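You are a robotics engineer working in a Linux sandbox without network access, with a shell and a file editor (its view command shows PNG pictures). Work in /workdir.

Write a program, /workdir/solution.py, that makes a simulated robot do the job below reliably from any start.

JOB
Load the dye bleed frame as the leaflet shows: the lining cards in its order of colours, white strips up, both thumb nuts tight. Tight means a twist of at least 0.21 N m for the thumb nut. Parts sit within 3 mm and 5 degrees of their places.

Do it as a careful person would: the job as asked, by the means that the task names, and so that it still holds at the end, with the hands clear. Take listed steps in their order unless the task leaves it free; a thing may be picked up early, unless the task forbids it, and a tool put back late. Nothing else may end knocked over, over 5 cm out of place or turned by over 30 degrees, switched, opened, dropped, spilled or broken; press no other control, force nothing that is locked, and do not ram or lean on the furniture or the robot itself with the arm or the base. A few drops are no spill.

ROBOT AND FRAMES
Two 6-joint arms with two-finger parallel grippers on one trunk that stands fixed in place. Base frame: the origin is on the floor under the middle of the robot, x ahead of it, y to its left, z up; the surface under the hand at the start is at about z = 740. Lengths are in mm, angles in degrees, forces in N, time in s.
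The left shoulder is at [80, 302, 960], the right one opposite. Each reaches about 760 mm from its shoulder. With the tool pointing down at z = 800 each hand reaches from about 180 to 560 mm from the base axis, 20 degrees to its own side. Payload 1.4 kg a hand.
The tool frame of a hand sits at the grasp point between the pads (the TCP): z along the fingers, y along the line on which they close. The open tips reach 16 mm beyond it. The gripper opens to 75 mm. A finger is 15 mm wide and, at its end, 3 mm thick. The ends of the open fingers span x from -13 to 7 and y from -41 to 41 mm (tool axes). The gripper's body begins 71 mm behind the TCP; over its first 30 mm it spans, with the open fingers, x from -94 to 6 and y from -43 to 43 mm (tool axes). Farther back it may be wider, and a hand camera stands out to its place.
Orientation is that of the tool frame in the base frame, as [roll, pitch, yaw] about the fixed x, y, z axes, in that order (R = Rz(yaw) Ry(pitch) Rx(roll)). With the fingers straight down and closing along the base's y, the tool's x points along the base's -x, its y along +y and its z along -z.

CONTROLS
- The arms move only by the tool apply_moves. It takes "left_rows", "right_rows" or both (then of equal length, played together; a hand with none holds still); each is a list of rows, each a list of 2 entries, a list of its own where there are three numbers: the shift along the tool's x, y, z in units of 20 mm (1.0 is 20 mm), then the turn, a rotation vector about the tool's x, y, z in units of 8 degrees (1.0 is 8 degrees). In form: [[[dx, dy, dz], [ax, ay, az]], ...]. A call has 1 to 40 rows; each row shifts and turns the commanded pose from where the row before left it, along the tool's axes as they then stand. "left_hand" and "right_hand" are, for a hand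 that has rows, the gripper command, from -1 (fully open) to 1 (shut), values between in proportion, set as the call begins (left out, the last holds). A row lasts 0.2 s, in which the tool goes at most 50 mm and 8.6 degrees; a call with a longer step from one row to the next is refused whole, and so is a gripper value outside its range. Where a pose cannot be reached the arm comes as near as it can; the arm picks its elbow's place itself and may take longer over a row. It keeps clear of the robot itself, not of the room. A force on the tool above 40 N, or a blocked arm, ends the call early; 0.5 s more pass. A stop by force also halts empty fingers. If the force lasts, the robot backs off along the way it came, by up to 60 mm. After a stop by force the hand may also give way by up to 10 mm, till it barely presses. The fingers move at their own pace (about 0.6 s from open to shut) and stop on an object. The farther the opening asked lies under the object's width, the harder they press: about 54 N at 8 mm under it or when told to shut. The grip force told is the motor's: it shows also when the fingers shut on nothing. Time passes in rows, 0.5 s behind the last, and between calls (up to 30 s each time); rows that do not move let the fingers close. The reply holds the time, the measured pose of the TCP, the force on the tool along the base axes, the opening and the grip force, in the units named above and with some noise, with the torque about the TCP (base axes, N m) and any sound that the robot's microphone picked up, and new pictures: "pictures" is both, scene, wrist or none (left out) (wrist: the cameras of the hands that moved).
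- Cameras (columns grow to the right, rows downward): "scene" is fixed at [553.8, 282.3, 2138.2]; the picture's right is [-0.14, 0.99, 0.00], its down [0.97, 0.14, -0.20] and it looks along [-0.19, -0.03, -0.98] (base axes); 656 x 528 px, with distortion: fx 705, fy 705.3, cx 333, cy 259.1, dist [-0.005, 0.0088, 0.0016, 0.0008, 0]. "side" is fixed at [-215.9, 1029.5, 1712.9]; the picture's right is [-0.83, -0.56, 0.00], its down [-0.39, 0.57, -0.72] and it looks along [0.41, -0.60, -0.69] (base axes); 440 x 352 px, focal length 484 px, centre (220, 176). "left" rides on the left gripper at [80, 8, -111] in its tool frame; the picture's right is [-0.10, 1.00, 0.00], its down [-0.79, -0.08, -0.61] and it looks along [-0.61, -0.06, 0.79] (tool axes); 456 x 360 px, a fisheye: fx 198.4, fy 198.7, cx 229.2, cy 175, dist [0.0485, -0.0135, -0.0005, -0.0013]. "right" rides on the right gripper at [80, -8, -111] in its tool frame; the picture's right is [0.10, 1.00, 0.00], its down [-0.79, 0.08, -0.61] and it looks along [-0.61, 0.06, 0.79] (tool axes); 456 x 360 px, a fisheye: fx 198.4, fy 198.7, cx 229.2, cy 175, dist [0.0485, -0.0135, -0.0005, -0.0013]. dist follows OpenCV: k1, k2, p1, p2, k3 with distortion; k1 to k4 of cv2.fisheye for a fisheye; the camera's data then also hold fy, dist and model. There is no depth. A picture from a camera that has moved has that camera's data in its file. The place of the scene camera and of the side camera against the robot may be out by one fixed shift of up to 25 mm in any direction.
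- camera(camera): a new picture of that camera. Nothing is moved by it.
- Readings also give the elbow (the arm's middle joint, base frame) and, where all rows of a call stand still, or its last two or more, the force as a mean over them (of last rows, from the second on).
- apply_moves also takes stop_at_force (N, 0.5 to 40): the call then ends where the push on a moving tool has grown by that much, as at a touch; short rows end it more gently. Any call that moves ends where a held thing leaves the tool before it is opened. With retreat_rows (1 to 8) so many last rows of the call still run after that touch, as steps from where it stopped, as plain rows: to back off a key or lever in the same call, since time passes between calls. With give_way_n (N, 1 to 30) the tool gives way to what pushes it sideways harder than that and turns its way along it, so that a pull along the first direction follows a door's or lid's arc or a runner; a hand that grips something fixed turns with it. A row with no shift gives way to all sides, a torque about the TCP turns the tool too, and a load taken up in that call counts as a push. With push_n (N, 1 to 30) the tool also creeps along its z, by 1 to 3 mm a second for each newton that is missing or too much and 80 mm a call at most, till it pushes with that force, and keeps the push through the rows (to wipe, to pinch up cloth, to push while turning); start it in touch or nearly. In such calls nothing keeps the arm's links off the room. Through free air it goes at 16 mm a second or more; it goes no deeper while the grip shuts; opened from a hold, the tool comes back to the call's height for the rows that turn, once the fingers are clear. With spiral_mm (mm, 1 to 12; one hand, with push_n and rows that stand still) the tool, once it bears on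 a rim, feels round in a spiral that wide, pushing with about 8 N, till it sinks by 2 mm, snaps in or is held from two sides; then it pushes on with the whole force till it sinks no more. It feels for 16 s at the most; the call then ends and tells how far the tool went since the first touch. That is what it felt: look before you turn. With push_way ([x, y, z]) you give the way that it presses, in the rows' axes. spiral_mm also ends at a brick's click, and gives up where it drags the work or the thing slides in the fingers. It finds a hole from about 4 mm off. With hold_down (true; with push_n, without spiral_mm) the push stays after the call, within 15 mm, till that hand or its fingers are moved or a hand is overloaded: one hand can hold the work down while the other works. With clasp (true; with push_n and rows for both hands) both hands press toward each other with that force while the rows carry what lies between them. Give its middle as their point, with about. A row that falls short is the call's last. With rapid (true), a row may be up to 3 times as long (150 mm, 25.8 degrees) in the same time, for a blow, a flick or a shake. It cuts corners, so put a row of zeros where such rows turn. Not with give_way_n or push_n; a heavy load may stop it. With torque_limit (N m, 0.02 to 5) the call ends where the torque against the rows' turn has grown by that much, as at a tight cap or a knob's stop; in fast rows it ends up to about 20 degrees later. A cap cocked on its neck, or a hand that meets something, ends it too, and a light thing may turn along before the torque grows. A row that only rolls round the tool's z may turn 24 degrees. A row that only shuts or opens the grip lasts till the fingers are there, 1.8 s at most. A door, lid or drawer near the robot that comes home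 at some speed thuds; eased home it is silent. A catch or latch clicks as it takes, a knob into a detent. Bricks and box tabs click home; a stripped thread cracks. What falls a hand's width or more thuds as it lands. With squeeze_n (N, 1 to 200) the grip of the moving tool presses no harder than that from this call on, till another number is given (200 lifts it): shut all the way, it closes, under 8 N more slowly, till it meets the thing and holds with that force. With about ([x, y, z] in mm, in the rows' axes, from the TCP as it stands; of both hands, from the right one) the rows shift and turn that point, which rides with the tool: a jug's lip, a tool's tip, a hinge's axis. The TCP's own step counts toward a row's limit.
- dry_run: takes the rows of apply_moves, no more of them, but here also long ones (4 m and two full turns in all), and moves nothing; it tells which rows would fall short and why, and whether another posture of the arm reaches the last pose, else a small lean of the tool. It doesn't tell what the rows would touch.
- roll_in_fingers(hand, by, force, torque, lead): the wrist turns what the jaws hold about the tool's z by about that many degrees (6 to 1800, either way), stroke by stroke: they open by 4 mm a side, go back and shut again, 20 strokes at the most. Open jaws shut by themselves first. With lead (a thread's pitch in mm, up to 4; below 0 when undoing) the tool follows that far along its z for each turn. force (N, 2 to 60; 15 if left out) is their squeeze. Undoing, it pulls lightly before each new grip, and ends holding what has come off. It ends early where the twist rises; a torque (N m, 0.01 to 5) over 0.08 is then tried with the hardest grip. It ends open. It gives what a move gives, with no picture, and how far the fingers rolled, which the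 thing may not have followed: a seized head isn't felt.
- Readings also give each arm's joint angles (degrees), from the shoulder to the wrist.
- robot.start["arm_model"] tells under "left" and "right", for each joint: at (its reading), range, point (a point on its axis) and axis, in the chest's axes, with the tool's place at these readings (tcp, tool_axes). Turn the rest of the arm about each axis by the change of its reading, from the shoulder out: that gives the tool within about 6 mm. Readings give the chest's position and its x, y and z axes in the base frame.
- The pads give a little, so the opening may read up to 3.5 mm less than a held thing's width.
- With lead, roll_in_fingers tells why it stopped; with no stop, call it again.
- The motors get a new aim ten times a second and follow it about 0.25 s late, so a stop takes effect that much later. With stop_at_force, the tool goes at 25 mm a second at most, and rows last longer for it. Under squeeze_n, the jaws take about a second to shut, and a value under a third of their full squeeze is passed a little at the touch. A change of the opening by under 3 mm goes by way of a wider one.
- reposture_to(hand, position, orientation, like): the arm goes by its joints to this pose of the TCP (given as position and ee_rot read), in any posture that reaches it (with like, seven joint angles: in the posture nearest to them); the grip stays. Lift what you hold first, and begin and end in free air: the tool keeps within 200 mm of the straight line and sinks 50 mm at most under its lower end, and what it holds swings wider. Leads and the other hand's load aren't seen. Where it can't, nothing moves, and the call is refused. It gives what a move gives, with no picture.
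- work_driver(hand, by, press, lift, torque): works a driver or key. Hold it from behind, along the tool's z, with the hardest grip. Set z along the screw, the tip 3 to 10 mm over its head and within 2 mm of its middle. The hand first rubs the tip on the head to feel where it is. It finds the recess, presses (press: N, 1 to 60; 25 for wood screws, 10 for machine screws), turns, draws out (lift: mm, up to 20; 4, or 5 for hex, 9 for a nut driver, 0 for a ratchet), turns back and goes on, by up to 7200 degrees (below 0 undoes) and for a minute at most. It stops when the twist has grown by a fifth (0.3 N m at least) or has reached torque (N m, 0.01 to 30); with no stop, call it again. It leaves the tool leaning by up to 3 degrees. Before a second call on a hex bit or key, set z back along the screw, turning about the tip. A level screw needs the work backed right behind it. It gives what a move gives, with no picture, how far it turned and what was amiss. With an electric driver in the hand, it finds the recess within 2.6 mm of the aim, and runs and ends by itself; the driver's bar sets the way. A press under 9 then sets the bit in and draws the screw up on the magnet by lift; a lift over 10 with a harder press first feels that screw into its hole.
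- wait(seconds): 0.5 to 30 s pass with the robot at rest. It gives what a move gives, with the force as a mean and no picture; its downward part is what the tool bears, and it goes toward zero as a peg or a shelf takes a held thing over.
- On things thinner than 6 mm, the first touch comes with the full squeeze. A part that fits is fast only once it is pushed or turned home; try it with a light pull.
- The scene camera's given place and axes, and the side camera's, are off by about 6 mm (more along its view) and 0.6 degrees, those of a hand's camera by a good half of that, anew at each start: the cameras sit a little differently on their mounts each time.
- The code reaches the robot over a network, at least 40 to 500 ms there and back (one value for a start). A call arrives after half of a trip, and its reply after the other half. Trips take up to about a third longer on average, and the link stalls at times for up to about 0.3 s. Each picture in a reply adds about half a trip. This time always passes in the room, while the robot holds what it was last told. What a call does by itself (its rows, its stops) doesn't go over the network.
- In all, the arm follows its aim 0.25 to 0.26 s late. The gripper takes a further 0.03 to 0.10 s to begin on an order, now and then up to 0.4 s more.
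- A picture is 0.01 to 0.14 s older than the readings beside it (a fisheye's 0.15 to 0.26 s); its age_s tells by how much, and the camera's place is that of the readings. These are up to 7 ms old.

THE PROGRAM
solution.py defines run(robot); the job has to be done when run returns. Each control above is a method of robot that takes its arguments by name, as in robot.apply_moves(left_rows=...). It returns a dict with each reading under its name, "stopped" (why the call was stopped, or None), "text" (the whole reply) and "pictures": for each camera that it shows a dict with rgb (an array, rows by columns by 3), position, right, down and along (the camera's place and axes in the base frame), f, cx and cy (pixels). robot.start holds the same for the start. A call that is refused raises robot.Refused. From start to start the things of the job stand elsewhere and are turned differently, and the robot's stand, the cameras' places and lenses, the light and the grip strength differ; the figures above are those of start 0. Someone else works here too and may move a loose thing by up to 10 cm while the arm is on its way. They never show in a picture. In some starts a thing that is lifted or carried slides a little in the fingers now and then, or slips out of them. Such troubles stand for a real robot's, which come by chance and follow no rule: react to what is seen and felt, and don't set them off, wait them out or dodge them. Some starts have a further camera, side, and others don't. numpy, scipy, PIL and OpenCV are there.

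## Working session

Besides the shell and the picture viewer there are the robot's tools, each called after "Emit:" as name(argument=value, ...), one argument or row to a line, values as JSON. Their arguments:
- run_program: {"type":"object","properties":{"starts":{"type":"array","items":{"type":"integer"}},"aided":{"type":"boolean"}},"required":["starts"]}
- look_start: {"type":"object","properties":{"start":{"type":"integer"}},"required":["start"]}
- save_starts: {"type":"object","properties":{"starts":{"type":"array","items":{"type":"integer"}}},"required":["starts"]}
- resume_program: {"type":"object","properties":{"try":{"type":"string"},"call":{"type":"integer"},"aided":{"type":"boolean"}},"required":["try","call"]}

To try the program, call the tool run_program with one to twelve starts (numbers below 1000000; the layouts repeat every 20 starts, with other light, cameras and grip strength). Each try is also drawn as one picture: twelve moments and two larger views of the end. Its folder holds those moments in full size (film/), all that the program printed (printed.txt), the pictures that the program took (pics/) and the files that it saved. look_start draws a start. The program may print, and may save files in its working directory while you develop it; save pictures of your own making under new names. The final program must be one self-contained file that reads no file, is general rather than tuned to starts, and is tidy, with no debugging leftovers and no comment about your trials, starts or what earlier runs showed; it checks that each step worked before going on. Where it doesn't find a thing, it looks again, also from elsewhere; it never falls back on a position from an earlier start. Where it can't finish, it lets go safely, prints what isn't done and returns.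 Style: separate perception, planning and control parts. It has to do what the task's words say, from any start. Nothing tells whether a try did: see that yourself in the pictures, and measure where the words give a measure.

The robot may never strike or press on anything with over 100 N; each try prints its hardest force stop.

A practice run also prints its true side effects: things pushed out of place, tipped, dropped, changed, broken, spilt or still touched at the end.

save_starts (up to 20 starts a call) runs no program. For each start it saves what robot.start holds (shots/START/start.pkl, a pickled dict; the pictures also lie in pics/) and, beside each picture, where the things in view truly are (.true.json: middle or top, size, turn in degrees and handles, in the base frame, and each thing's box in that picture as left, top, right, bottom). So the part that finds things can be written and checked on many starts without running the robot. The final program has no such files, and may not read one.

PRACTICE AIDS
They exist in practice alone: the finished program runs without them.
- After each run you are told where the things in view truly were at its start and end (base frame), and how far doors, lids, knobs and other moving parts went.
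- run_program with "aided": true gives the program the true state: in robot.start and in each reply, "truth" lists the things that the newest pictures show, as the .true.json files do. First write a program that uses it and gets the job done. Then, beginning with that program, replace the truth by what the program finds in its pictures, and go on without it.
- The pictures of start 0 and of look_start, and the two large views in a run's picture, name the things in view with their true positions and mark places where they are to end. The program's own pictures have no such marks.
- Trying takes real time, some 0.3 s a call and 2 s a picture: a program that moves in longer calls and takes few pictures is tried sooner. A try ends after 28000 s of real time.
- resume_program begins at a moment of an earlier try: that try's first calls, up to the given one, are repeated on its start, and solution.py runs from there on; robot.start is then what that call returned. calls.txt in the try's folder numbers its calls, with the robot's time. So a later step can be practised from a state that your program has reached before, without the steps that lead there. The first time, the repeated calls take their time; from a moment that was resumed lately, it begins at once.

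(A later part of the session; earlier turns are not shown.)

```bash
cd /workdir && cat src/65_insertion.py src/70_job.py
```

```text
# ======================================================================================
# Control: leading a held part down to its seat, under the eye of the hand's camera.
# ======================================================================================

FINE, LOOSE = np.array([0.55, 0.55, 2.0, 1.5, 1.5, 1.0]), np.array([1.0, 1.0, 1.5, 1.5, 1.5, 1.5])
HOVER = 3.0


class Insertion:
    """`deck` is the base's pose as the hand last saw it; heights are those of the part's underside
    over the base's foot. `bias` shifts the aim along the direction that the camera judges worst."""

    def __init__(self, world, arm, slot, placement, bias):
        self.world, self.arm, self.slot, self.placement = world, arm, slot, placement
        self.deck, self.bias, self.planned_grip = world.base.pose, bias, arm.load.pose
        self.clear_height = slot.gates[0].height + 6

    def tool(self, height):
        part = self.deck @ shift(*self.slot.seat[:2, 3], height) @ self.placement.attitude @ shift(x=self.bias)
        return part @ inv(self.arm.load.pose)

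    def part(self):
        """The held part's pose on the base."""
        return inv(self.deck) @ self.arm.load_shape[1]

    def watch(self, doubt=5.0, clear=False):
        arm, view = self.arm, self.arm.look()
        if not arm.holds(self.slot.kind):
            raise Trouble(f"the {self.slot.kind.name} has left the fingers")
        self.deck = self.world.locate_base(view, doubt, [arm.load_shape])
        if self.slot.kind is not PIN:
            arm.watch_load(view, self.world.posts(self.deck), clear)
        elif clear:
            arm.watch_load(view.against([(MOUTHS, self.deck)]), self.world.posts(self.deck), clear)

    def has_swung(self):
        return norm(as_step(inv(self.planned_grip) @ self.arm.load.pose)[3:]) > 9

    def lead_down(self):
        """Takes the part as far down as the fingers go; tells whether it got there."""
        return all(self.enter(gate) for gate in self.slot.gates) and (self.slot.kind is NUT or self.lower())

    def align(self, height):
        """Holds the part just over a height, so that a dip of the shoulder brings it there."""
        arm, failures = self.arm, 0
        arm.glide(self.tool(height + HOVER + 0.5), 5)
        for _ in range(5):
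            self.watch()
            goal, point = self.tool(height), arm.load.pose[:3, 3]
            if failures > 1 or self.has_swung() or within(arm.aiming_miss(goal, point, HOVER)[0] / (1.4 * FINE)):
                break
            failures += not arm.settle(goal, point, FINE, HOVER)

    def enter(self, gate):
        arm = self.arm
        slack = gate.across * np.sin(np.radians(tilt_of(self.placement.attitude)))
        self.align(gate.height + slack)
        if self.has_swung():
            return False
        arm.dip(arm.load.pose[:3, 3], height_of(self.deck) + gate.height + slack - 3.5)
        arm.glide(self.tool(gate.height - slack - 7), 1.5, in_touch=True)
        self.watch()
        excess = self.excess(gate)
        if self.slot.kind is PIN and excess > -2:
            arm.load.pose = arm.load.pose @ shift(z=-excess)
        return excess < -2 and not self.has_swung()

    def excess(self, gate):
        """How far the highest of the corners that must pass is still above the gate."""
        return apply(self.part(), gate.corners)[:, 2].max() - gate.height

    def lower(self):
        arm, slot = self.arm, self.slot
        height = slot.seat[2, 3] + (-1.0 if slot.kind is PIN else self.placement.drop)
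        arm.glide(self.tool(height), 3, in_touch=True)
        for press in (0, 3):
            if self.part()[2, 3] > height + 3:
                arm.dip(arm.load.pose[:3, 3], height_of(self.deck) + height - press)
        self.watch()
        return self.part()[2, 3] < height + (9 if slot.kind is PIN else 5) and not self.has_swung()

    def withdraw(self):
        self.arm.rise(max(5.0, self.clear_height + 8 - self.part()[2, 3]), 4)

    def release(self):
        clear = self.tool(self.clear_height)
        self.arm.let_go()
        self.arm.glide(clear, 6, in_touch=True)

# ======================================================================================
# Control: the job, step by step.
# ======================================================================================

AIM_BIASES = (0.0, 0.0, 0.0, 1.2, -1.2, 2.4, -2.4, 0.0)
CALIBRATION_LOOKS = [(0, 10, 150), (60, 10, 125), (-60, 10, 125), (0, 0, 110), (0, 30, 125)]
TIGHT_TWIST, RISING_TWIST = 0.48, 0.17
MOST_TRIES = 6


class Job:
    def __init__(self, robot):
        self.robot, self.world = robot, World()
        self.arms = [Arm(robot, side) for side in ("left", "right")]
        self.scene, self.scene_error = None, np.eye(4)

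    # ---- getting about

    def go(self, arm, joints):
        for other in self.arms:
            if other is not arm:
                self.park(other)
        self.travel(arm, joints)

    def travel(self, arm, joints):
        arm.follow(plan_route(arm, joints, arm.spheres(), Obstacles(self.world.shapes())))

    def park(self, arm):
        if np.abs(arm.joints - PARKED).max() > 5:
            self.travel(arm, PARKED)
        if not arm.aim_known:
            arm.take_aim()

    def look_at(self, arm, target, yaw, lean, distance):
        joints = viewpoint(arm, target, yaw, lean, distance, Obstacles(self.world.shapes()))
        if joints is None:
            return None
        self.go(arm, joints)
        return arm.look()

    @property
    def builder(self):
        return min(self.arms, key=lambda arm: distance_from(arm, self.world.base.pose))

    # ---- looking round

    def survey(self):
        for arm in self.arms:
            self.park(arm)
        picture = self.robot.camera(camera="scene")["pictures"]["scene"]
        self.scene = View(picture, camera_pose(picture) @ self.scene_error)
        self.world.survey(self.scene)

    def calibrate(self, arm):
        """Finds the arm's errors from several looks at the big things near it."""
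        world, calibration, first = self.world, arm.calibration, not any(one.calibration.done for one in self.arms)
        things = sorted(world.trays, key=lambda tray: distance_from(arm, tray.pose) + 150 * (tray.kind is PIN_TRAY))
        things = [world.base] * (arm is self.builder) + things
        expected = {thing: thing.pose for thing in things if thing is things[0] or distance_from(arm, thing.pose) < 620}
        looks = [(things[0], look) for look in CALIBRATION_LOOKS] + [(thing, (0, 0, 150)) for thing in list(expected)[1:]]
        calibration.sightings, poses = [], {}
        arm.open(FULL_OPENING)
        for thing, (yaw, lean, distance) in looks:
            view = self.look_at(arm, thing.pose[:3, 3] + 15 * UP, yaw, lean, distance + 0.25 * (thing.kind.width - 96))
            if view:
                calibration.see_fingers(view.picture, arm.opening)
                found = world.sight(view, thing, len(calibration.sightings) < 2 or thing not in poses)
                if found:
                    calibration.add(thing, arm.joints, view, found)
                    if abs(wrap(yaw_of(found.pose) - yaw_of(expected[thing]))) > 90:
                        expected[thing] = expected[thing] @ turn(z=180)
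                    poses = calibration.refine(expected, 25 if first else 5)
                    for one, pose in poses.items():
                        world.move(one, pose)
        if len(calibration.sightings) < 4:
            raise Trouble(f"the {arm.side} arm's looks do not agree")
        calibration.done = True
        if first:
            error = camera_error(self.scene, expected, poses)
            self.scene_error = self.scene_error @ error
            self.scene = View(self.scene.picture, self.scene.pose @ error)
            world.survey(self.scene)

    def ready(self, arm):
        if not arm.calibration.done:
            self.calibrate(arm)
        return arm

    def read_order(self):
        arm, pose = self.ready(self.builder), self.world.leaflet.pose
        for lean, distance in ((50, 230), (40, 270), (58, 200)):
            outward = np.degrees(np.arctan2(*(pose[:2, 3] - mirrored(arm.side, shift(*SHOULDER))[:2, 3])[::-1]))
            view = self.look_at(arm, apply(pose, [26, 0, 0]), -outward, lean, distance)
            colours = view and read_leaflet(view, pose)
            if colours:
                return colours
        colours = read_leaflet(self.scene, pose)
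        if not colours:
            raise Trouble("the leaflet cannot be read")
        return colours

    def find(self, arm, thing, doubt):
        """Looks where a loose part lies; tells how much higher it seems than what it rests on."""
        found = self.world.locate(arm.look(), thing, doubt)
        if not found:
            raise Trouble(f"the {thing.kind.name} is not where it was")
        height = height_of(thing.pose) if thing.kind is PIN else self.world.support(thing.kind, found.pose)
        thing.pose = levelled(found.pose, height)
        return height_of(found.pose) - height

    # ---- picking up and putting down

    def close_on(self, arm, thing, grasp, sag):
        tool, rise = grasp.tool(thing, self.world)
        tool = shift(z=sag) @ tool
        arm.glide(shift(z=4) @ tool, 5)
        arm.settle(tool, ORIGIN, LOOSE, 4, tries=5)
        depth = height_of(tool) - 3 * (rise > 0)
        for _ in range(3):
            arm.dip(ORIGIN, depth)
            if rise > 0 or abs(height_of(arm.pose) - depth) < 1.3:
                break
        arm.shut(HANDLING[thing.kind].squeeze)
        if not arm.holds(thing.kind):
            raise Trouble(f"the fingers missed the {thing.kind.name}")

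    def pick_up(self, arm, thing, onward):
        kind, world = thing.kind, self.world
        for doubt in (30, 10, 10):
            _, grasp = plan_grasp(arm, thing, world, onward)
            if not grasp:
                raise Trouble(f"the {kind.name} cannot be gripped")
            planned = grasp.tool(thing, world)[0]
            self.go(arm, raised(arm, arm.calibration.joints(planned), 45))
            if abs(arm.opening - opening_for(kind)) > 1.5:
                arm.open(opening_for(kind))
            sag = self.find(arm, thing, doubt)
            tool = shift(z=sag) @ grasp.tool(thing, world)[0]
            if norm((tool - planned)[:3, 3]) < 12 and joint_margin(arm.calibration.joints(shift(z=18) @ tool)) > 1:
                break
        arm.glide(shift(z=18) @ tool)
        sag = self.find(arm, thing, 5)
        self.close_on(arm, thing, grasp, sag)
        held = inv(arm.pose) @ shift(z=sag) @ thing.pose @ turn(z=grasp.yaw)
        arm.load = Thing(kind, shift(y=-apply(held, (HANDLING[kind].tips + 4) * UP)[1]) @ held)
        world.take(thing)
        arm.rise(34 if kind is PIN else 24, 5)
        arm.watch_load(arm.look(), clear=True)

    def put_down(self, arm, places):
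        """Lays the held part at the best of some resting places."""
        kind, held = arm.load.kind, arm.load.pose
        _, plan = plan_rest(arm, kind, held, places, Obstacles(self.world.shapes()))
        if not plan:
            raise Trouble(f"there is no room for the {kind.name}")
        seat, placement = plan
        self.go(arm, arm.calibration.joints(shift(z=15 + placement.drop) @ seat @ placement.attitude @ inv(held)))
        arm.watch_load(arm.look(), clear=True)
        tool = seat @ placement.attitude @ inv(arm.load.pose)
        arm.glide(shift(z=5) @ tool, 5)
        arm.settle(tool, arm.load.pose[:3, 3], 1.5 * LOOSE, 5, tries=3)
        arm.dip(arm.load.pose[:3, 3], height_of(seat) - 1.5)
        self.world.loose.append(Thing(kind, levelled(arm.load_shape[1], height_of(seat))))
        arm.let_go()
        arm.rise(25)

    def draw_nearer(self, arm, tray, thing):
        """Draws a tray a little toward the arm by one of its rails."""
        world = self.world
        view = self.look_at(arm, tray.pose[:3, 3], 0, 5, 150)
        found = view and world.locate(view, tray, 25)
        if found:
            world.move(tray, levelled(found.pose, 0.0))
            _, plan = plan_drawing(arm, tray, thing, world)
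            if plan:
                rail, grasp, draw = plan
                arm.open(opening_for(RAIL))
                self.go(arm, arm.calibration.joints(shift(z=20) @ grasp.tool(rail, world)[0]))
                found = world.locate(arm.look(), tray, 5) or found
                rail.pose = levelled(found.pose, 0.0) @ inv(tray.pose) @ rail.pose
                self.close_on(arm, rail, grasp, height_of(found.pose))
                start = arm.pose
                world.drawn_trays.append(tray.pose[:2, 3])
                arm.glide(draw @ start, 4, in_touch=True)
                arm.open(opening_for(RAIL))
                world.move(tray, levelled(arm.pose @ inv(start) @ tray.pose, 0.0))
                arm.rise(25)

    def fetch(self, slot):
        """Gets a part for the slot into the building hand, by way of a better place if need be."""
        world, builder = self.world, self.ready(self.builder)
        thing = self.nearest(slot.kind)
        onward = filling_cost(builder, slot, world)
        easiest = min(onward(held) for _, _, held in grips_for(slot.kind, True))
        if plan_grasp(builder, thing, world, onward)[0] > easiest + 3.2:
            nearer = self.ready(min(self.arms, key=lambda arm: distance_from(arm, thing.pose)))
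            tray = world.drawable_tray(thing)
            if tray and plan_grasp(nearer, thing, world)[0] > 3.2:
                self.draw_nearer(nearer, tray, thing)
            if plan_grasp(builder, thing, world, onward)[0] > easiest + 3.5:
                cost, carrier, resting, places = min(
                    (plan_relay(arm, builder, thing, world, onward) for arm in self.arms if arm.calibration.done),
                    key=lambda plan: plan[0])
                if cost < np.inf:
                    self.pick_up(carrier, thing, resting)
                    self.put_down(carrier, places)
                    thing = world.loose[-1]
        self.pick_up(builder, thing, onward)
        return builder

    def nearest(self, kind):
        things = [thing for thing in self.world.loose if thing.kind is kind]
        if not things:
            raise Trouble(f"no {kind.name} is to be seen")
        return min(things, key=lambda thing: distance_from(self.builder, thing.pose))

    # ---- building

    def fill(self, slot):
        arm = self.fetch(slot)
        for bias in AIM_BIASES:
            insertion = self.approach(arm, slot, bias * slot.kind.is_round)
            if insertion.lead_down():
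                break
            insertion.withdraw()
        else:
            raise Trouble(f"the {slot.kind.name} does not go in")
        if slot.kind is NUT:
            self.screw_down(arm, slot, insertion.deck)
        else:
            insertion.release()
        self.check_seat(arm, slot)
        self.world.built.append((slot.kind, slot.seat))

    def approach(self, arm, slot, bias):
        """Brings the held part over its slot, planning anew if the base or the part has moved."""
        world = self.world
        for _ in range(4):
            _, placement = plan_filling(arm, slot, arm.load.pose, world, Obstacles(world.shapes()))
            if not placement:
                break
            insertion = Insertion(world, arm, slot, placement, bias)
            planned = insertion.tool(insertion.clear_height)
            self.go(arm, raised(arm, arm.calibration.joints(planned), 27 if slot.kind is PIN else 12))
            insertion.watch(120, clear=True)
            now = insertion.tool(insertion.clear_height)
            if norm(as_step(inv(planned) @ now)) < 10 and joint_margin(arm.calibration.joints(now)) > 1:
                return insertion
        raise Trouble(f"the {slot.kind.name} cannot be put in as it is held")

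    def check_seat(self, arm, slot):
        view = arm.look()
        deck = self.world.locate_base(view, 5)
        seat = deck @ slot.seat
        found = fit_seated(view, slot.kind, seat, self.world.posts(deck) + [(BASE.solids, deck)] * (slot.kind is PIN))
        miss = as_step(inv(seat) @ along_sight(view, found.pose, max(height_of(seat), height_of(found.pose))))
        if found.support < 0.4 or np.abs(miss[:3]).max() > 3.5 or norm(miss[3:5]) > 5:
            raise Trouble(f"the {slot.kind.name} does not sit right")

    def screw_down(self, arm, slot, deck):
        """Turns the nut stroke by stroke until it resists twice running at its seat."""
        axis, held = deck @ shift(*slot.seat[:2, 3]), arm.load.pose
        yaw, height = yaw_of(inv(axis) @ arm.load_shape[1]), (inv(axis) @ arm.load_shape[1])[2, 3]
        start, end = plan_stroke(arm, axis @ shift(z=height), held, yaw)
        start, resisted = min(start, max(end + 200, yaw)), 0

        def tool(angle, press=0.0):
            return axis @ shift(z=height - press) @ turn(z=angle) @ inv(held)

        def swing(first, last, press):
            angles = np.linspace(first, last, int(abs(last - first) / 7.5) + 2)[1:]
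            arm.follow([arm.calibration.joints(tool(angle, press)) for angle in angles], in_touch=True)

        for _ in range(60):
            began, twist = yaw, RISING_TWIST * resisted
            while yaw > end and twist < TIGHT_TWIST:
                step = 2.5 if twist >= RISING_TWIST else 10.0 if height < slot.seat[2, 3] + 3.6 else 100.0
                swing(yaw, max(end, yaw - step), 2.0)
                yaw, twist = max(end, yaw - step), arm.twist()
            resisted = (twist >= TIGHT_TWIST) * (1 + (resisted > 0 and began - yaw < 12))
            swing(yaw + 2 * (twist > RISING_TWIST), yaw + 2 * (twist > RISING_TWIST), 0.0)
            arm.load = None
            arm.open(opening_for(NUT))
            if resisted > 1:
                return arm.rise(22)
            held = inv(grip_on(NUT, 180 - tilt_of(held)))
            swing(yaw, start, 0.0)
            yaw, view = start, arm.look()
            found = fit_seated(view, NUT, axis @ shift(z=height - 2), self.world.posts(deck))
            if found.support < 0.4:
                raise Trouble("the thumb nut is not on its stud")
            height = (inv(axis) @ found.pose)[2, 3]
            axis = shift(*(found.pose - axis)[:2, 3]) @ axis
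            arm.settle(tool(yaw), held[:3, 3], LOOSE, tries=4)
            arm.shut(HANDLING[NUT].squeeze)
            if not arm.holds(NUT):
                raise Trouble("the fingers missed the thumb nut")
        raise Trouble("the thumb nut does not get tight")

    # ---- the whole

    def make_safe(self):
        """Puts down what the hands hold and lifts them clear."""
        for arm in self.arms:
            if np.abs(arm.joints - PARKED).max() > 5:
                if arm.load and not arm.holds(arm.load.kind):
                    arm.load = None
                if not arm.load and arm.opening < 60:
                    arm.open(arm.opening + 12)
                arm.rise(max(20.0, STUD_TOP + 30 - height_of(arm.pose)))
                if not arm.aim_known:
                    arm.take_aim()
                if arm.load:
                    self.put_down(arm, resting_places(arm.load.kind, self.world, arm, arm, lambda held: 0.0))

    def persist(self, step):
        """Does a step; after trouble, looks at the whole bench again and tries anew."""
        for attempt in range(MOST_TRIES):
            try:
                if attempt or not self.scene:
                    self.make_safe()
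                    self.survey()
                return step()
            except (Trouble, self.robot.Refused) as trouble:
                print(f"Trouble: {trouble}.")
        raise Trouble("nothing helped")

    def run(self):
        slots = None
        try:
            slots = assembly(self.persist(self.read_order))
            for slot in slots:
                self.persist(functools.partial(self.fill, slot))
            print("The frame is loaded and both thumb nuts are tight.")
        except Trouble:
            left = [slot.kind.name for slot in slots[len(self.world.built):]] if slots else ["every part"]
            print("Not done:", ", ".join(left))
            self.make_safe()
        for arm in self.arms:
            self.park(arm)


def run(robot):
    Job(robot).run()
```

```bash
cd /workdir && cat dev/trace.py mk.sh dev/ed.py dev/lib.py dev/s3.py dev/drops.py; head -20 src/*.py | head -40; ls src runs | head -100
```

```text
# ---- development tracing
import time,traceback,pickle,os
np.set_printoptions(precision=2,suppress=True,linewidth=220)
OUT=open('out.txt','w');CLOCK=[0,0];JOB=[None];NP=[0];LAST=[None]
def say(*a): print('%6.1f #%d'%tuple(CLOCK),*a,file=OUT,flush=True)
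def keep(view,items,tag,others=()):
    s=2;im=cv2.resize(view.rgb[:,:,::-1],None,fx=s,fy=s,interpolation=cv2.INTER_CUBIC)
    for solids,pose in items:
        o=visible_outline(view,solids,pose,[x for x in list(items)+list(others) if x[1] is not pose])
        for (u,v) in view.project(apply(pose,o[:,:3])): cv2.circle(im,(int(((u+.5)*s-.5)*4),int(((v+.5)*s-.5)*4)),2,(0,0,255),-1,cv2.LINE_AA,2)
    NP[0]+=1;n='v%03d_%s.jpg'%(NP[0],tag.replace(' ','')[:12]);cv2.imwrite(n,im[:520] if im.shape[0]<800 else im);return n[:4]
def wrapf(owner,name,after=None,before=None):
    f=owner[name] if isinstance(owner,dict) else getattr(owner,name)
    def g(*a,**k):
        if before: before(*a,**k)
        r=f(*a,**k)
        if after: after(r,*a,**k)
        return r
    if isinstance(owner,dict): owner[name]=g
    else: setattr(owner,name,g)
G=globals()
def _read(r,s,reply):
    CLOCK[0]=max(CLOCK[0],reply['t']);CLOCK[1]+=reply is not s.robot.start
    t=reply.get('text','');i=t.find('chest axes');t=t[t.find(']]',i)+2:].strip() if i>=0 else ''
    t=' '.join(l for l in t.split('\n') if 'picture' not in l and l.strip())
    if t and reply is not s.robot.start: say('  TEXT',t[:200])
    if norm(s.force)>22: say('  FORCE',s.force)
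    if CLOCK[0]>2300: raise Stop()
wrapf(Arm,'read',_read)
VIEWS=[]
def _look(r,s): LAST[0]=r;VIEWS.append((CLOCK[1],s.side,r.picture,r.pose,s.calibration.mount,s.opening,s.joints,s.reply.get('truth')))
wrapf(Arm,'look',_look)
FITS=[]
def _fit(tag):
    def after(r,view,kind,pose,*a,**k):
        if view.rgb.shape[0]>400: return
        others=list([x for x in a if isinstance(x,(list,tuple))][0])
        if tag=='held':
            if r[1]: say('    SLID from sup %.2f ev %.0f'%(r[0].support,r[0].evidence))
            r=r[1] or r[0]
        say('   ',tag,kind.name,as_step(inv(pose)@r.pose),'sup %.2f ev %.0f z %.1f'%(r.support,r.evidence,height_of(r.pose)),keep(view,[(kind.solids,r.pose)],tag+kind.name,others))
        FITS.append((NP[0],tag,len(VIEWS)-1,kind.name,pose,r.pose,[(([k_ for k_,v in KINDS.items() if v.solids is s]+['shanks'])[0],p) for s,p in others]))
    return after
KINDS={k.name:k for k in [BASE,PIN,PLATE,TOP_PLATE,WASHER,NUT,TRAY,PIN_TRAY,LEAFLET,RAIL]+list(CARDS.values())}
for n in('fit_level','fit_held','fit_seated'): wrapf(G,n,_fit(n[4:]))
wrapf(World,'sight',lambda r,w,view,thing,rough:say('sight',thing.kind.name,*((as_step(inv(thing.pose)@r.pose),'%.2f'%r.support) if r else ['NONE']),keep(view,[(thing.kind.solids,r.pose if r else thing.pose)],'sight',w.shapes_near(thing))))
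wrapf(Calibration,'solve',lambda r,c,*a:say('  cal',c.side,c.offsets,'misfit %.1f'%r[1].max(),as_step(inv(camera_mount(c.side))@c.mount),len(c.mount_steps)))
wrapf(G,'camera_error',lambda r,*a:say('scene error',as_step(r)))
wrapf(World,'survey',lambda r,w,v:say('survey',[(t.kind.name[:5],)+tuple(int(x) for x in t.pose[:3,3]-[0,0,740]) for t in [w.base]+w.trays+w.loose if t.kind is not PIN],keep(v,w.shapes(),'survey')))
wrapf(G,'read_leaflet',lambda r,v,p:say('leaflet',r,keep(v,[(LEAFLET.solids,p)],'leaflet')))
wrapf(Job,'fill',before=lambda j,s:(say('=== FILL',len(j.world.built),s.kind.name),snapshot(j)))
wrapf(Job,'pick_up',before=lambda j,a,t,o:say('pick',a.side,t.kind.name,t.pose[:3,3]))
wrapf(Job,'put_down',before=lambda j,a,p:say('put down',a.side,len(p)))
wrapf(Job,'draw_nearer',before=lambda j,a,*p:say('draw',a.side))
wrapf(Insertion,'enter',before=lambda c,g:say(' enter',g.height,'tilt %.0f drop %.1f lean %.0f'%(tilt_of(c.placement.attitude),c.placement.drop,180-tilt_of(c.arm.load.pose))),after=lambda r,c,g:say('  passed' if r else '  CAUGHT',g.height,c.slot.kind.name))
wrapf(Insertion,'lower',lambda r,c:r or say('  NOT DOWN'))
def truth_of(c):
    T=c.arm.reply.get('truth') or [];T=T['things'] if isinstance(T,dict) else T
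    b=[t for t in T if t['name']=='frame base']
    if not b: return ''
    b=b[0];yaw=yaw_of(c.deck)+wrap(b['yaw']-yaw_of(c.deck),180);B=lying(*b['centre'][:2],yaw);k=c.slot.kind
    mine=apply(c.part(),[0,0,k.face/2]);t=[(apply(inv(B),t['centre']),t) for t in T if k.name.split()[-1] in t['name'] and (k is TOP_PLATE)==('top' in t['name'])]
    if not t: return 'T none'
    p,t=min(t,key=lambda x:norm(x[0]-mine));return 'T-est %s tilt %s/%.0f'%((p-mine).round(1),t['tilt'],tilt_of(c.part()))+('' if k.is_round else ' dyaw %.1f'%wrap(t['yaw']-yaw-yaw_of(c.part()),180))
wrapf(Insertion,'watch',lambda r,c,*a,**k:say('      at',(c.part()[:3,3]-[*c.slot.seat[:2,3],0]).round(1),truth_of(c)))
def _shut(r,a,q): say('  shut %.1f'%a.opening,'tips',apply(a.pose,fingertips(a.opening))[:,2]-BENCH,a.force)
wrapf(Arm,'shut',_shut)
wrapf(Arm,'settle',lambda r,a,goal,point,tol,hover=0,**k:say('    settle',r,a.aiming_miss(goal,point,hover)[0]))
wrapf(Insertion,'excess',lambda r,c,g:say('  excess %.1f'%r,c.arm.force))
wrapf(Arm,'let_go',before=lambda a:say('  let go at',as_step(inv(JOB[0].world.base.pose)@a.load_shape[1]),a.force))
wrapf(Arm,'twist',lambda r,a:say('      twist %.2f'%r,a.moment,a.force,'yaw %.1f'%yaw_of(a.pose)))
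_Tinit=Trouble.__init__
NT=[0]
def _ti(s,*a):
    _Tinit(s,*a);say('!!! TROUBLE',*a);NT[0]+=1
    if NT[0]>MAXT: raise Stop()
MAXT=3
Trouble.__init__=_ti
def snapshot(j):
    w=j.world;T=lambda t:(t.kind.name,t.pose)
    pickle.dump(dict(call=CLOCK[1],arms=[dict(aim=a.aim,lead_up=a.lead_up,lead_down=a.lead_down,cal={k:v for k,v in a.calibration.__dict__.items() if k!='sightings'}) for a in j.arms],err=j.scene_error,
        outline=w.outline,leaflet=T(w.leaflet),base=T(w.base),trays=[T(t) for t in w.trays],loose=[T(t) for t in w.loose],built=[(k.name,s) for k,s in w.built],sockets=w.full_sockets,drawn=w.drawn_trays),open('snap%02d.pkl'%len(w.built),'wb'))
def restore(j,path):
    d=pickle.load(open(path,'rb'));w=j.world;T=lambda t:Thing(KINDS[t[0]],t[1])
    for a,s in zip(j.arms,d['arms']): a.calibration.__dict__.update(s.pop('cal'));a.__dict__.update(s)
    j.scene_error=d['err'];w.outline=d['outline'];w.leaflet=T(d['leaflet']);w.base=T(d['base']);w.trays=[T(t) for t in d['trays']];w.loose=[T(t) for t in d['loose']];w.built=[(KINDS[k],s) for k,s in d['built']];w.full_sockets=d['sockets'];w.drawn_trays=d['drawn'];CLOCK[1]=d['call']
    j.scene=True;j.read_order=lambda:list(CARDS)
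    full=assembly;n=len(w.built);fill=j.fill;j.fill=lambda s,c=[0]:None if [x.seat.tolist() for x in full(list(CARDS))].index(s.seat.tolist())<n else fill(s)
class Stop(Exception): pass
def run(robot):
    j=Job(robot);JOB[0]=j
    if RESUME: restore(j,RESUME)
    cam=robot.camera
    def _stop(j,s):
        if len(j.world.built)>=LIMIT: raise Stop()
    wrapf(Job,'fill',before=_stop);wrapf(Job,'survey',lambda *a:CLOCK.__setitem__(1,CLOCK[1]+1))
    try: j.run()
    except Stop: pass
    except Exception: say(traceback.format_exc())
    say('END built',len(j.world.built),'cpu %.0f'%time.process_time())
    pickle.dump((VIEWS,FITS),open('views.pkl','wb'))
    print('\n'*1500)
#!/bin/sh
# mk.sh final | mk.sh [LIMIT [SNAPSHOT]]
cd /workdir
if [ "$1" = final ]; then cat src/*.py > solution.py
else (cat src/*.py dev/trace.py; echo "LIMIT=${1:-99};RESUME='$2'") > solution.py; fi
python3 -c "import ast;ast.parse(open('solution.py').read())"; python3 -m pyflakes solution.py 2>/dev/null | head
def sub(f,a,b):
    f='/workdir/src/'+f if '/' not in f else f
    s=open(f).read();assert s.count(a)==1,(f,s.count(a),a);open(f,'w').write(s.replace(a,b))
def between(f,a,b,new):
    f='/workdir/src/'+f if '/' not in f else f
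    s=open(f).read();assert s.count(a)==1,(f,s.count(a),a);i=s.index(a);j=s.index(b,i+len(a)) if b else len(s);open(f,'w').write(s[:i]+new+s[j:])
import pickle,time,glob,json,sys
for f in sorted(glob.glob('/workdir/src/[1-7]*.py')): exec(compile(open(f).read(),f,'exec'))
np.set_printoptions(precision=2,suppress=True,linewidth=200)
sys.path.insert(0,'/workdir/dev')
from mont import mont
def rpose(s,h):
    P=shift(*s[h+'_position']);P[:3,:3]=Rotation.from_euler('xyz',s[h+'_ee_rot'],degrees=True).as_matrix();return P
def start(i): return pickle.load(open(f'/workdir/shots/{i}/start.pkl','rb'))
def draw(view,items,s=3,others=(),im=None,box=None):
    if im is None: im=cv2.resize(view.rgb[:,:,::-1],None,fx=s,fy=s,interpolation=cv2.INTER_CUBIC)
    allp=[]
    for solids,pose in items:
        o=visible_outline(view,solids,pose,[x for x in list(items)+list(others) if x[1] is not pose])
        for (u,v),t in zip(view.project(apply(pose,o[:,:3])),o[:,6]):
            allp.append((u,v));cv2.circle(im,(int(round(((u+.5)*s-.5)*4)),int(round(((v+.5)*s-.5)*4))),3,{0:(0,0,255),1:(255,0,255),-1:(0,255,0)}[int(t)],-1,cv2.LINE_AA,2)
    if box is not None and allp:
        c=((np.min(allp,0)+np.max(allp,0))/2*s).astype(int);im=cv2.getRectSubPix(im,(box[0],box[1]),(float(c[0]),float(c[1])))
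    return im
def campose(p):
    P=np.eye(4);P[:3,:]=np.c_[p['right'],p['down'],p['along'],p['position']];return P
def true_things(i):
    T={}
    for f in glob.glob(f'/workdir/shots/{i}/pics/*.true.json'):
        for t in json.load(open(f))['things']: T[(t['name'],)+tuple(np.round(t['centre']))]=t
    return list(T.values())
def use(name):
    s=open(f'/workdir/dev/{name}.py').read();i=s.rfind("\nif __name__");exec(s[:i] if i>0 else s,globals())
def pic_of(f):
    j=json.load(open(f[:-4]+'.json'));j['rgb']=cv2.imread(f)[:,:,::-1].copy();return j
exec(open('/workdir/dev/lib.py').read());use('s2')
ims=[];out=[]
for d in sorted(glob.glob('runs/019*')+glob.glob('runs/020*'))[::2]:
    CUR=d[14:]
    W=World();v=parked(d);W.survey(v);v2=v.within(np.c_[W.outline, np.full(len(W.outline), BENCH)]).without([W.leaflet.shape]+[t.shape for t in [W.base]+W.loose])
    for sc,p in spot(v2,FALLEN_PIN,BENCH_MIDDLE,BENCH_EXTENT,1.5,3,lambda q:depth_within(W.outline,q)>-20):
        r=fit_level(v2,FALLEN_PIN,p,4,[]);out.append((sc*(0.2+r.support),sc,r.support,r.pose,v,CUR,depth_within(W.outline,p[:3,3])))
out.sort(key=lambda x:-x[0])
for m,sc,su,p,v,c,dep in out[:18]:
    im=draw(v,[(FALLEN_PIN.solids,p)],3,box=(200,200));cv2.putText(im,'%.2f %.2f %d'%(sc,su,dep),(2,14),0,.5,(0,255,255));ims.append(im)
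cv2.imwrite('tmp/a.png',np.vstack([np.hstack(ims[i:i+6]) for i in range(0,18,6)]))

# ---- drop survey (development)
START=int(os.getcwd().split('start')[-1]);RNG=np.random.default_rng(START)
class Dropped(Exception): pass
PLAN=[None];DATA=[]
def things_of(reply):
    T=reply.get('truth') or [];return T['things'] if isinstance(T,dict) else T
def _maybe(r,c,*a,**k):
    if PLAN[0] is None: return
    stage='approach' if k.get('clear') else 'hover86' if c.part()[2,3]>80 else 'low' if c.part()[2,3]>66 else 'x'
    if stage==PLAN[0]:
        say('DROP',stage,c.part()[:3,3]);c.arm.open(c.slot.kind.width+5);c.arm.play([STILL]*3);raise Dropped()
wrapf(Insertion,'watch',_maybe)
_fill=Job.fill
def fill2(j,slot):
    PLAN[0]=None if slot.kind is PIN else RNG.choice(['approach','approach','approach','hover86','low'])
    try: return _fill(j,slot)
    except Dropped: pass
    arm=j.builder;arm.load=None;arm.rise(50);views=[];T=[]
    for yaw in (0,70,-70):
        v=j.look_at(arm,j.world.base.pose[:3,3]+30*UP,yaw,10,150)
        if v: views.append((v.picture,v.pose,arm.calibration.mount,arm.opening));T=T or things_of(arm.reply);keep(v,[],'fallen')
    j.park(arm);r=j.robot.camera(camera='scene');T+=things_of(r);p=r['pictures']['scene']
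    DATA.append(dict(stage=PLAN[0],kind=slot.kind.name,views=views,scene=(p,camera_pose(p)@j.scene_error),truth=T,base=j.world.base.pose,built=[(k.name,s) for k,s in j.world.built],seat=slot.seat,cal={k:v for k,v in arm.calibration.__dict__.items() if k!='sightings'},side=arm.side))
    pickle.dump(DATA,open('drops.pkl','wb'))
    b=[t for t in T if t['name']=='frame base'][0];B=lying(*b['centre'][:2],b['yaw']);bad=False;seen=set()
    for t in T:
        if ('card' in t['name'] or 'plate' in t['name']) and not(t['tilt']==0 and t['centre'][2] in (753,754,755)) and tuple(t['centre']) not in seen:
            seen.add(tuple(t['centre']));q=apply(inv(B),t['centre']);say('FELL',PLAN[0],t['name'],q.round(0),'tilt',t['tilt'],'yaw',wrap(t['yaw']-b['yaw'],180))
            bad|=norm(q[:2])<95 and (norm(q[:2])>4 or t['tilt']>3)
    if bad: raise Stop()
    j.world.built.append((slot.kind,slot.seat))
Job.fill=fill2
==> src/10_geometry.py <==
import copy
import functools
import itertools

import cv2
import numpy as np
from scipy.optimize import least_squares, linprog
from scipy.spatial.transform import Rotation

# ======================================================================================
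# Geometry. A pose is a 4 x 4 matrix; lengths are in mm and angles in degrees.
# ======================================================================================

BENCH = 740.0
ORIGIN, UP = np.zeros(3), np.array([0.0, 0.0, 1.0])
inv = np.linalg.inv
norm = np.linalg.norm


def shift(x=0.0, y=0.0, z=0.0):

==> src/20_arm_model.py <==
# ======================================================================================
# The robot's build. The right arm is the mirror image of the left one.
# ======================================================================================

MIRROR = np.diag([1.0, -1.0, 1.0, 1.0])
JOINT_LOW = np.array([-148.0, -88.0, 2.0, -88.0, 2.0, -118.0])
JOINT_HIGH = np.array([173.0, 118.0, 175.0, 88.0, 178.0, 118.0])
SHOULDER = np.array([60.0, 300.0, 960.0])
SHOULDER_OFFSET, UPPER_ARM, FOREARM, FOREARM_BEND, WRIST_LINK = 20.0, 264.0, 252.24, 13.76, 74.0
WRIST_IN_TOOL = np.array([-44.0, 0.0, -166.3])
HAND_AXES = turn(y=90)
FULL_OPENING = 75.0

# A finger's outline as its camera sees it: x, distance outside the pad, z (tool axes).
FINGER_OUTLINE = np.array([[8.86, 19.85, -49.0], [8.49, 6.32, -15.58], [7.48, 2.15, 12.81],
                           [6.67, -0.46, 12.98], [-4.8, -0.39, 13.37], [-21.52, -0.28, -7.0],
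                           [-42.71, 1.36, -30.0]])
runs:
002_start1
003_start0
005_start0
005_start10
005_start2
006_start0
007_start0
008_start0
009_start0
010_start0
011_start0
011_start3
012_start0
012_start3
013_start0
013_start20
013_start40
013_start60
014_start0
015_start20
016_start0
017_start0
017_start10
018_start0
018_start10
018_start15
018_start2
019_start0
019_start10
019_start11
019_start14
019_start15
019_start17
019_start18
019_start2
020_start1000
020_start1002
020_start1005
020_start1008
020_start1010
020_start1011
020_start1012
020_start1013
020_start1014
020_start1015
020_start1017
020_start1018

src:
10_geometry.py
20_arm_model.py
30_solids.py
35_kit.py
40_edges.py
42_spotting.py
45_calibration.py
47_world.py
50_planning.py
60_control.py
65_insertion.py
70_job.py
```

View /workdir/start0/pics/000_scene.png

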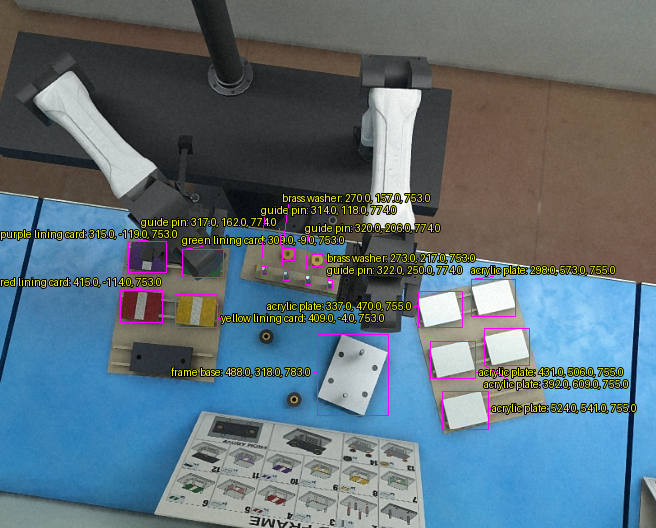

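```bash
cd /workdir && cat dev/s2.py dev/s1.py; grep -n "FILL\|CAUGHT\|NOT DOWN\|SLID\|TROUBLE\|FORCE\|TEXT" runs/019_start{0,2,14,15,17,18,10}/out.txt | grep -v FILL | cut -c1-170 | head -70
```

```text
exec(open('/workdir/dev/lib.py').read());use('s1')
import collections
REC=[];_is=is_likely
def wspot(self, view, kind, height):
    def allowed(points):
        eye, local = (apply(inv(self.leaflet.pose), where) for where in (view.pose[:3, 3], points.reshape(-1, 3)))
        hidden = hides(LEAFLET.solids[0], eye, local, 0.0).reshape(points.shape[:2])
        return ~hidden & (depth_within(self.outline, points) > kind.width / 2 - 25)
    count, cell, matches = self.lacking(kind), 1.5 if kind.width < 30 else 4 if kind is TRAY else 3, []
    for score, pose in spot(view, kind, BENCH_MIDDLE + height * UP, BENCH_EXTENT, cell, count + 5, allowed):
        found = fit_level(view, kind, pose, 4, [])
        matches.append((score * (0.2 + found.support),score,found.support, Thing(kind, levelled(found.pose, height), view)))
    matches.sort(key=lambda m:-m[0]);n=0 if kind is FALLEN_PIN else count
    for i,m in enumerate(matches[:n+2]): REC.append((CUR,kind.name.split()[-1] if 'card' in kind.name else kind.name,i<n,m[1],m[2]))
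    return [m[3] for m in matches[:n]]
World.spot=wspot
def parked(d):
    p=pic_of(sorted(glob.glob(d+'/pics/*scene.png'))[1]);r=R();r.start=start(0);v=View(p,campose(p));S=[]
    for side in('left','right'):
        a=Arm(r,side);a.joints=PARKED;a.reply={side+'_elbow':apply(mirrored(side,shift(*SHOULDER)@turn(z=85)),[-3,0,263])};S+=a.shapes()
    return v.without(S)
if __name__=='__main__':
  for d in sorted(glob.glob('runs/019*')+glob.glob('runs/020*')):
    CUR=d[14:]
    if CUR=='1018': continue
    W=World();W.full_sockets=PIN_SOCKETS[:3]+[];t=time.time();v=parked(d)
    W.full_sockets=list(PIN_SOCKETS);W.survey(v);W.lacking=lambda k:1;W.add_from(v,[FALLEN_PIN])
  print('last took',time.time()-t)
  for k in dict.fromkeys(r[1] for r in REC):
    for yes in (True,False):
        a=sorted((r[3],r[4],r[0]) for r in REC if r[1]==k and r[2]==yes);a=a[:5] if yes else a[::-1][:5]
        print(k,yes,' '.join('%.2f/%.2f(%s)'%x for x in a), '' if yes else 'max sup of >.15: %.2f'%max([0]+[r[4] for r in REC if r[1]==k and not r[2] and r[3]>.15]))
exec(open('/workdir/dev/lib.py').read())
class R: pass
def masked(i):
    s=start(i);r=R();r.start=s;p=s['pictures']['scene'];v=View(p,campose(p))
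    return v.without([x for side in('left','right') for x in Arm(r,side).shapes()])
if __name__=='__main__':
    ims=[]
    for i in (0,3,1018,1021):
        v=masked(i);im=v.rgb[:,:,::-1].copy();c,_=cv2.findContours(v.blind.astype(np.uint8),cv2.RETR_LIST,cv2.CHAIN_APPROX_NONE);cv2.drawContours(im,c,-1,(0,0,255),1);ims.append(im)
    cv2.imwrite('tmp/a.png',np.vstack([np.hstack(ims[:2]),np.hstack(ims[2:])]))
    P=np.array([start(i)['pictures']['scene']['position'] for i in list(range(40))+list(range(1018,1038))]);print(P[(P[:,0]<250)|(abs(P[:,1])>600)].round())
runs/019_start0/out.txt:29: 107.0 #39     SLID from sup 0.84 ev 14
runs/019_start0/out.txt:60: 169.5 #87   TEXT stopped in row 1 (left hand): the held thing left the tool; the commanded pose is now the measured one
runs/019_start0/out.txt:61: 169.5 #87 !!! TROUBLE the left arm was stopped: stopped in row 1 (left hand): the held thing left the tool; the commanded pose is now the meas
runs/019_start0/out.txt:118: 261.1 #145 !!! TROUBLE no pin is to be seen
runs/019_start0/out.txt:121: 268.0 #149 !!! TROUBLE no pin is to be seen
runs/019_start0/out.txt:124: 268.0 #150 !!! TROUBLE no pin is to be seen
runs/019_start2/out.txt:86: 213.0 #97   TEXT stopped in row 1 (left hand): the held thing left the tool; the commanded pose is now the measured one
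runs/019_start2/out.txt:87: 213.0 #97 !!! TROUBLE the left arm was stopped: stopped in row 1 (left hand): the held thing left the tool; the commanded pose is now the meas
runs/019_start2/out.txt:103: 262.9 #119   FORCE [-0.6 -0.2 23.5]
runs/019_start2/out.txt:104: 265.4 #121   FORCE [-1.4  0.6 23.1]
runs/019_start2/out.txt:105: 267.9 #123   FORCE [-1.   0.4 22.8]
runs/019_start2/out.txt:117: 292.9 #142   CAUGHT 18.0 pin
runs/019_start2/out.txt:136: 333.2 #172   CAUGHT 18.0 pin
runs/019_start2/out.txt:155: 374.0 #202   CAUGHT 18.0 pin
runs/019_start2/out.txt:174: 414.3 #232   CAUGHT 18.0 pin
runs/019_start2/out.txt:193: 454.8 #262   CAUGHT 18.0 pin
runs/019_start2/out.txt:212: 495.6 #292   CAUGHT 18.0 pin
runs/019_start2/out.txt:231: 535.9 #322   CAUGHT 18.0 pin
runs/019_start2/out.txt:250: 576.5 #352   CAUGHT 18.0 pin
runs/019_start2/out.txt:251: 578.3 #353 !!! TROUBLE the pin does not go in
runs/019_start2/out.txt:253: 586.8 #356   TEXT stopped in row 1 (left hand): the held thing left the tool; the commanded pose is now the measured one
runs/019_start2/out.txt:254: 586.8 #356 !!! TROUBLE the left arm was stopped: stopped in row 1 (left hand): the held thing left the tool; the commanded pose is now the me
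runs/019_start2/out.txt:257: 596.9 #361 !!! TROUBLE no pin is to be seen
runs/019_start14/out.txt:38: 109.5 #41     SLID from sup 0.50 ev 2
runs/019_start14/out.txt:41: 109.5 #41   CAUGHT 18.0 pin
runs/019_start14/out.txt:59: 131.9 #59   NOT DOWN
runs/019_start14/out.txt:85: 157.9 #81   NOT DOWN
runs/019_start14/out.txt:103: 179.4 #99   NOT DOWN
runs/019_start14/out.txt:121: 197.0 #113   NOT DOWN
runs/019_start14/out.txt:143: 219.7 #132   NOT DOWN
runs/019_start14/out.txt:161: 238.1 #147   NOT DOWN
runs/019_start14/out.txt:179: 257.8 #163   NOT DOWN
runs/019_start14/out.txt:180: 259.5 #164 !!! TROUBLE the pin does not go in
runs/019_start14/out.txt:202: 319.1 #194     SLID from sup 0.43 ev 2
runs/019_start14/out.txt:205: 319.1 #194   CAUGHT 18.0 pin
runs/019_start14/out.txt:227: 340.7 #211   NOT DOWN
runs/019_start14/out.txt:249: 361.6 #228   NOT DOWN
runs/019_start14/out.txt:267: 380.3 #243   NOT DOWN
runs/019_start14/out.txt:289: 402.7 #261   NOT DOWN
runs/019_start14/out.txt:311: 425.6 #280   NOT DOWN
runs/019_start14/out.txt:328: 444.3 #295   NOT DOWN
runs/019_start14/out.txt:354: 481.7 #329   CAUGHT 18.0 pin
runs/019_start14/out.txt:355: 483.3 #330 !!! TROUBLE the pin does not go in
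runs/019_start14/out.txt:365: 524.1 #345 !!! TROUBLE the pin is not where it was
runs/019_start14/out.txt:371: 555.1 #354 !!! TROUBLE the pin is not where it was
runs/019_start15/out.txt:251: 396.4 #251   CAUGHT 86.0 plate
runs/019_start15/out.txt:337: 491.0 #328 !!! TROUBLE the green card does not sit right
runs/019_start15/out.txt:340: 496.5 #331 !!! TROUBLE no green card is to be seen
runs/019_start15/out.txt:343: 496.5 #332 !!! TROUBLE no green card is to be seen
runs/019_start15/out.txt:346: 496.5 #333 !!! TROUBLE no green card is to be seen
runs/019_start17/out.txt:158: 274.5 #161   CAUGHT 86.0 plate
runs/019_start17/out.txt:274: 406.1 #264   CAUGHT 86.0 plate
runs/019_start17/out.txt:364: 517.7 #361 !!! TROUBLE the green card does not sit right
runs/019_start17/out.txt:367: 523.7 #364 !!! TROUBLE no green card is to be seen
runs/019_start17/out.txt:370: 523.7 #365 !!! TROUBLE no green card is to be seen
runs/019_start17/out.txt:373: 523.7 #366 !!! TROUBLE no green card is to be seen
runs/019_start18/out.txt:45: 106.0 #45     SLID from sup 0.51 ev 2
runs/019_start18/out.txt:48: 106.0 #45   CAUGHT 18.0 pin
runs/019_start18/out.txt:66: 126.0 #62   NOT DOWN
runs/019_start18/out.txt:88: 150.7 #84   NOT DOWN
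runs/019_start18/out.txt:106: 174.9 #105   NOT DOWN
runs/019_start18/out.txt:128: 197.8 #125   NOT DOWN
runs/019_start18/out.txt:146: 215.9 #140   NOT DOWN
runs/019_start18/out.txt:167: 237.4 #159   NOT DOWN
runs/019_start18/out.txt:184: 256.3 #175   NOT DOWN
runs/019_start18/out.txt:185: 258.3 #176 !!! TROUBLE the pin does not go in
runs/019_start18/out.txt:247: 361.8 #242   CAUGHT 18.0 pin
runs/019_start18/out.txt:296: 415.1 #282 !!! TROUBLE no pin is to be seen
runs/019_start18/out.txt:299: 422.6 #286 !!! TROUBLE no pin is to be seen
runs/019_start18/out.txt:302: 422.6 #287 !!! TROUBLE no pin is to be seen
```

```bash
cd /workdir && for d in runs/020*; do echo $d; grep -h "FELL" $d/out.txt | cut -c13-120 | awk '{k=$0} {a[NR]=$0} END{for(i=(NR>2?NR-2:1);i<=NR;i++)print a[i]}'; done | head -60; grep -h "twist" runs/019_start11/out.txt | awk '{print $4,$5,$6,$7}' | tail -60 | tr '\n' ';' | cut -c1-2500
```

```text
runs/020_start1000
FELL approach acrylic plate [-0.  1. 62.] tilt 10 yaw -9.0
FELL approach purple lining card [-2. -1. 52.] tilt 0 yaw 0.0
FELL approach acrylic plate [-1. -0. 47.] tilt 0 yaw 2.0
runs/020_start1002
FELL approach acrylic plate [ 0. -0. 61.] tilt 10 yaw -7.0
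FELL approach purple lining card [ 0. -0. 52.] tilt 0 yaw -1.0
FELL approach acrylic plate [ 1.  1. 47.] tilt 0 yaw 1.0
runs/020_start1005
FELL low red lining card [-1. -1. 25.] tilt 0 yaw -1.0
FELL low acrylic plate [ 0. -1. 21.] tilt 0 yaw 0.0
FELL low acrylic plate [ 1. -1. 30.] tilt 0 yaw 1.0
runs/020_start1008
FELL approach acrylic plate [ 1.  0. 30.] tilt 0 yaw 0.0
FELL approach yellow lining card [-0.  1. 54.] tilt 23 yaw -8.0
FELL approach acrylic plate [ 0. -2. 39.] tilt 0 yaw 0.0
runs/020_start1010
FELL low acrylic plate [-1. -2. 56.] tilt 0 yaw -3.0
FELL low purple lining card [-0.  0. 52.] tilt 0 yaw 0.0
FELL low acrylic plate [ 1. -2. 47.] tilt 0 yaw -1.0
runs/020_start1011
FELL approach acrylic plate [ 2.  8. 38.] tilt 27 yaw -22.0
runs/020_start1012
FELL approach acrylic plate [-1.  1. 30.] tilt 0 yaw -2.0
FELL approach yellow lining card [-4.  1. 57.] tilt 22 yaw 0.0
FELL approach acrylic plate [-1.  1. 39.] tilt 0 yaw 0.0
runs/020_start1013
FELL hover86 acrylic plate [-1.  1. 56.] tilt 0 yaw 1.0
FELL hover86 purple lining card [ 0.  1. 52.] tilt 0 yaw 0.0
FELL hover86 acrylic plate [-1.  1. 47.] tilt 0 yaw 0.0
runs/020_start1014
FELL approach red lining card [-0. -1. 25.] tilt 0 yaw 1.0
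FELL approach acrylic plate [ 1.  1. 21.] tilt 0 yaw 1.0
FELL approach acrylic plate [ 2.  4. 50.] tilt 27 yaw 12.0
runs/020_start1015
FELL low acrylic plate [ 1.  1. 56.] tilt 0 yaw -3.0
FELL low purple lining card [ 0.  2. 52.] tilt 0 yaw -4.0
FELL low acrylic plate [ 1. -1. 47.] tilt 0 yaw -3.0
runs/020_start1017
runs/020_start1018
0.15 [-0.17 -0.25 0.04];0.27 [-0.3 -0.52 0.05];0.12 [-0.14 -0.12 0.05];0.11 [-0.18 -0.12 0.03];0.07 [-0.17 0.02 0.02];0.17 [-0.19 -0.08 0.09];0.12 [-0.13 0.01 0.07];0.10 [-0.15 -0.05 0.05];0.10 [-0.02 -0.08 0.1;0.05 [-0.07 -0.27 0.06];0.10 [-0.1 -0.02 0.07];0.18 [-0.12 0.31 0.08];0.11 [-0.09 0.19 0.04];0.12 [-0.01 0.25 0.05];-0.03 [ 0.02 -0.34;0.10 [0.04 0.25 0.02];-0.01 [-0.03 -0.17 0.05];-0.17 [-0.01 -0.58 0.03];-0.02 [-0.03 -0.13 0.03];0.16 [0. 0.26 0.08];0.01 [ 0.1 -0.24;0.16 [-0.12 -0.29 0.05];0.16 [-0.13 -0.15 0.09];0.37 [-0.2 -0.52 0.17];0.25 [-0.13 -0.2 0.16];0.23 [-0.16 -0.29 0.11];0.27 [-0.22 -0.37 0.12];0.23 [-0.12 -0.26 0.13];0.08 [0.06 0.17 0.14];0.27 [-0.17 -0.27 0.17];0.20 [-0.12 -0.09 0.15];0.32 [-0.19 -0.24 0.22];0.25 [0.02 0.02 0.26];0.31 [-0.18 -0.23 0.22];0.26 [ 0.02 -0.04;0.33 [-0.09 -0.2 0.28];0.30 [0. 0.25 0.32];0.40 [-0.15 -0.1 0.34];0.31 [-0.12 0.08 0.27];0.37 [-0.13 -0.1 0.32];0.29 [-0.08 0.09 0.26];0.38 [-0.11 -0.17 0.34];0.37 [-0.04 -0.07 0.36];0.36 [-0.01 -0.04 0.36];0.42 [-0.09 0.02 0.39];0.40 [-0.05 0.06 0.38];0.44 [-0.09 -0.06 0.41];0.37 [ 0.13 -0.16;0.39 [-0.04 -0.05 0.38];0.40 [ 0.04 -0.06;0.41 [ 0.12 -0.03;0.39 [0.06 0.01 0.41];0.40 [-0.05 -0.06 0.39];0.46 [ 0.04 -0.06;0.47 [ 0.1 -0.05;0.43 [ 0.07 -0.16;0.53 [-0.06 0.01 0.51];0.19 [-0.1 0.49 0.35];0.47 [-0.14 0.02 0.47];0.52 [-0.08 -0.06 0.49];
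```

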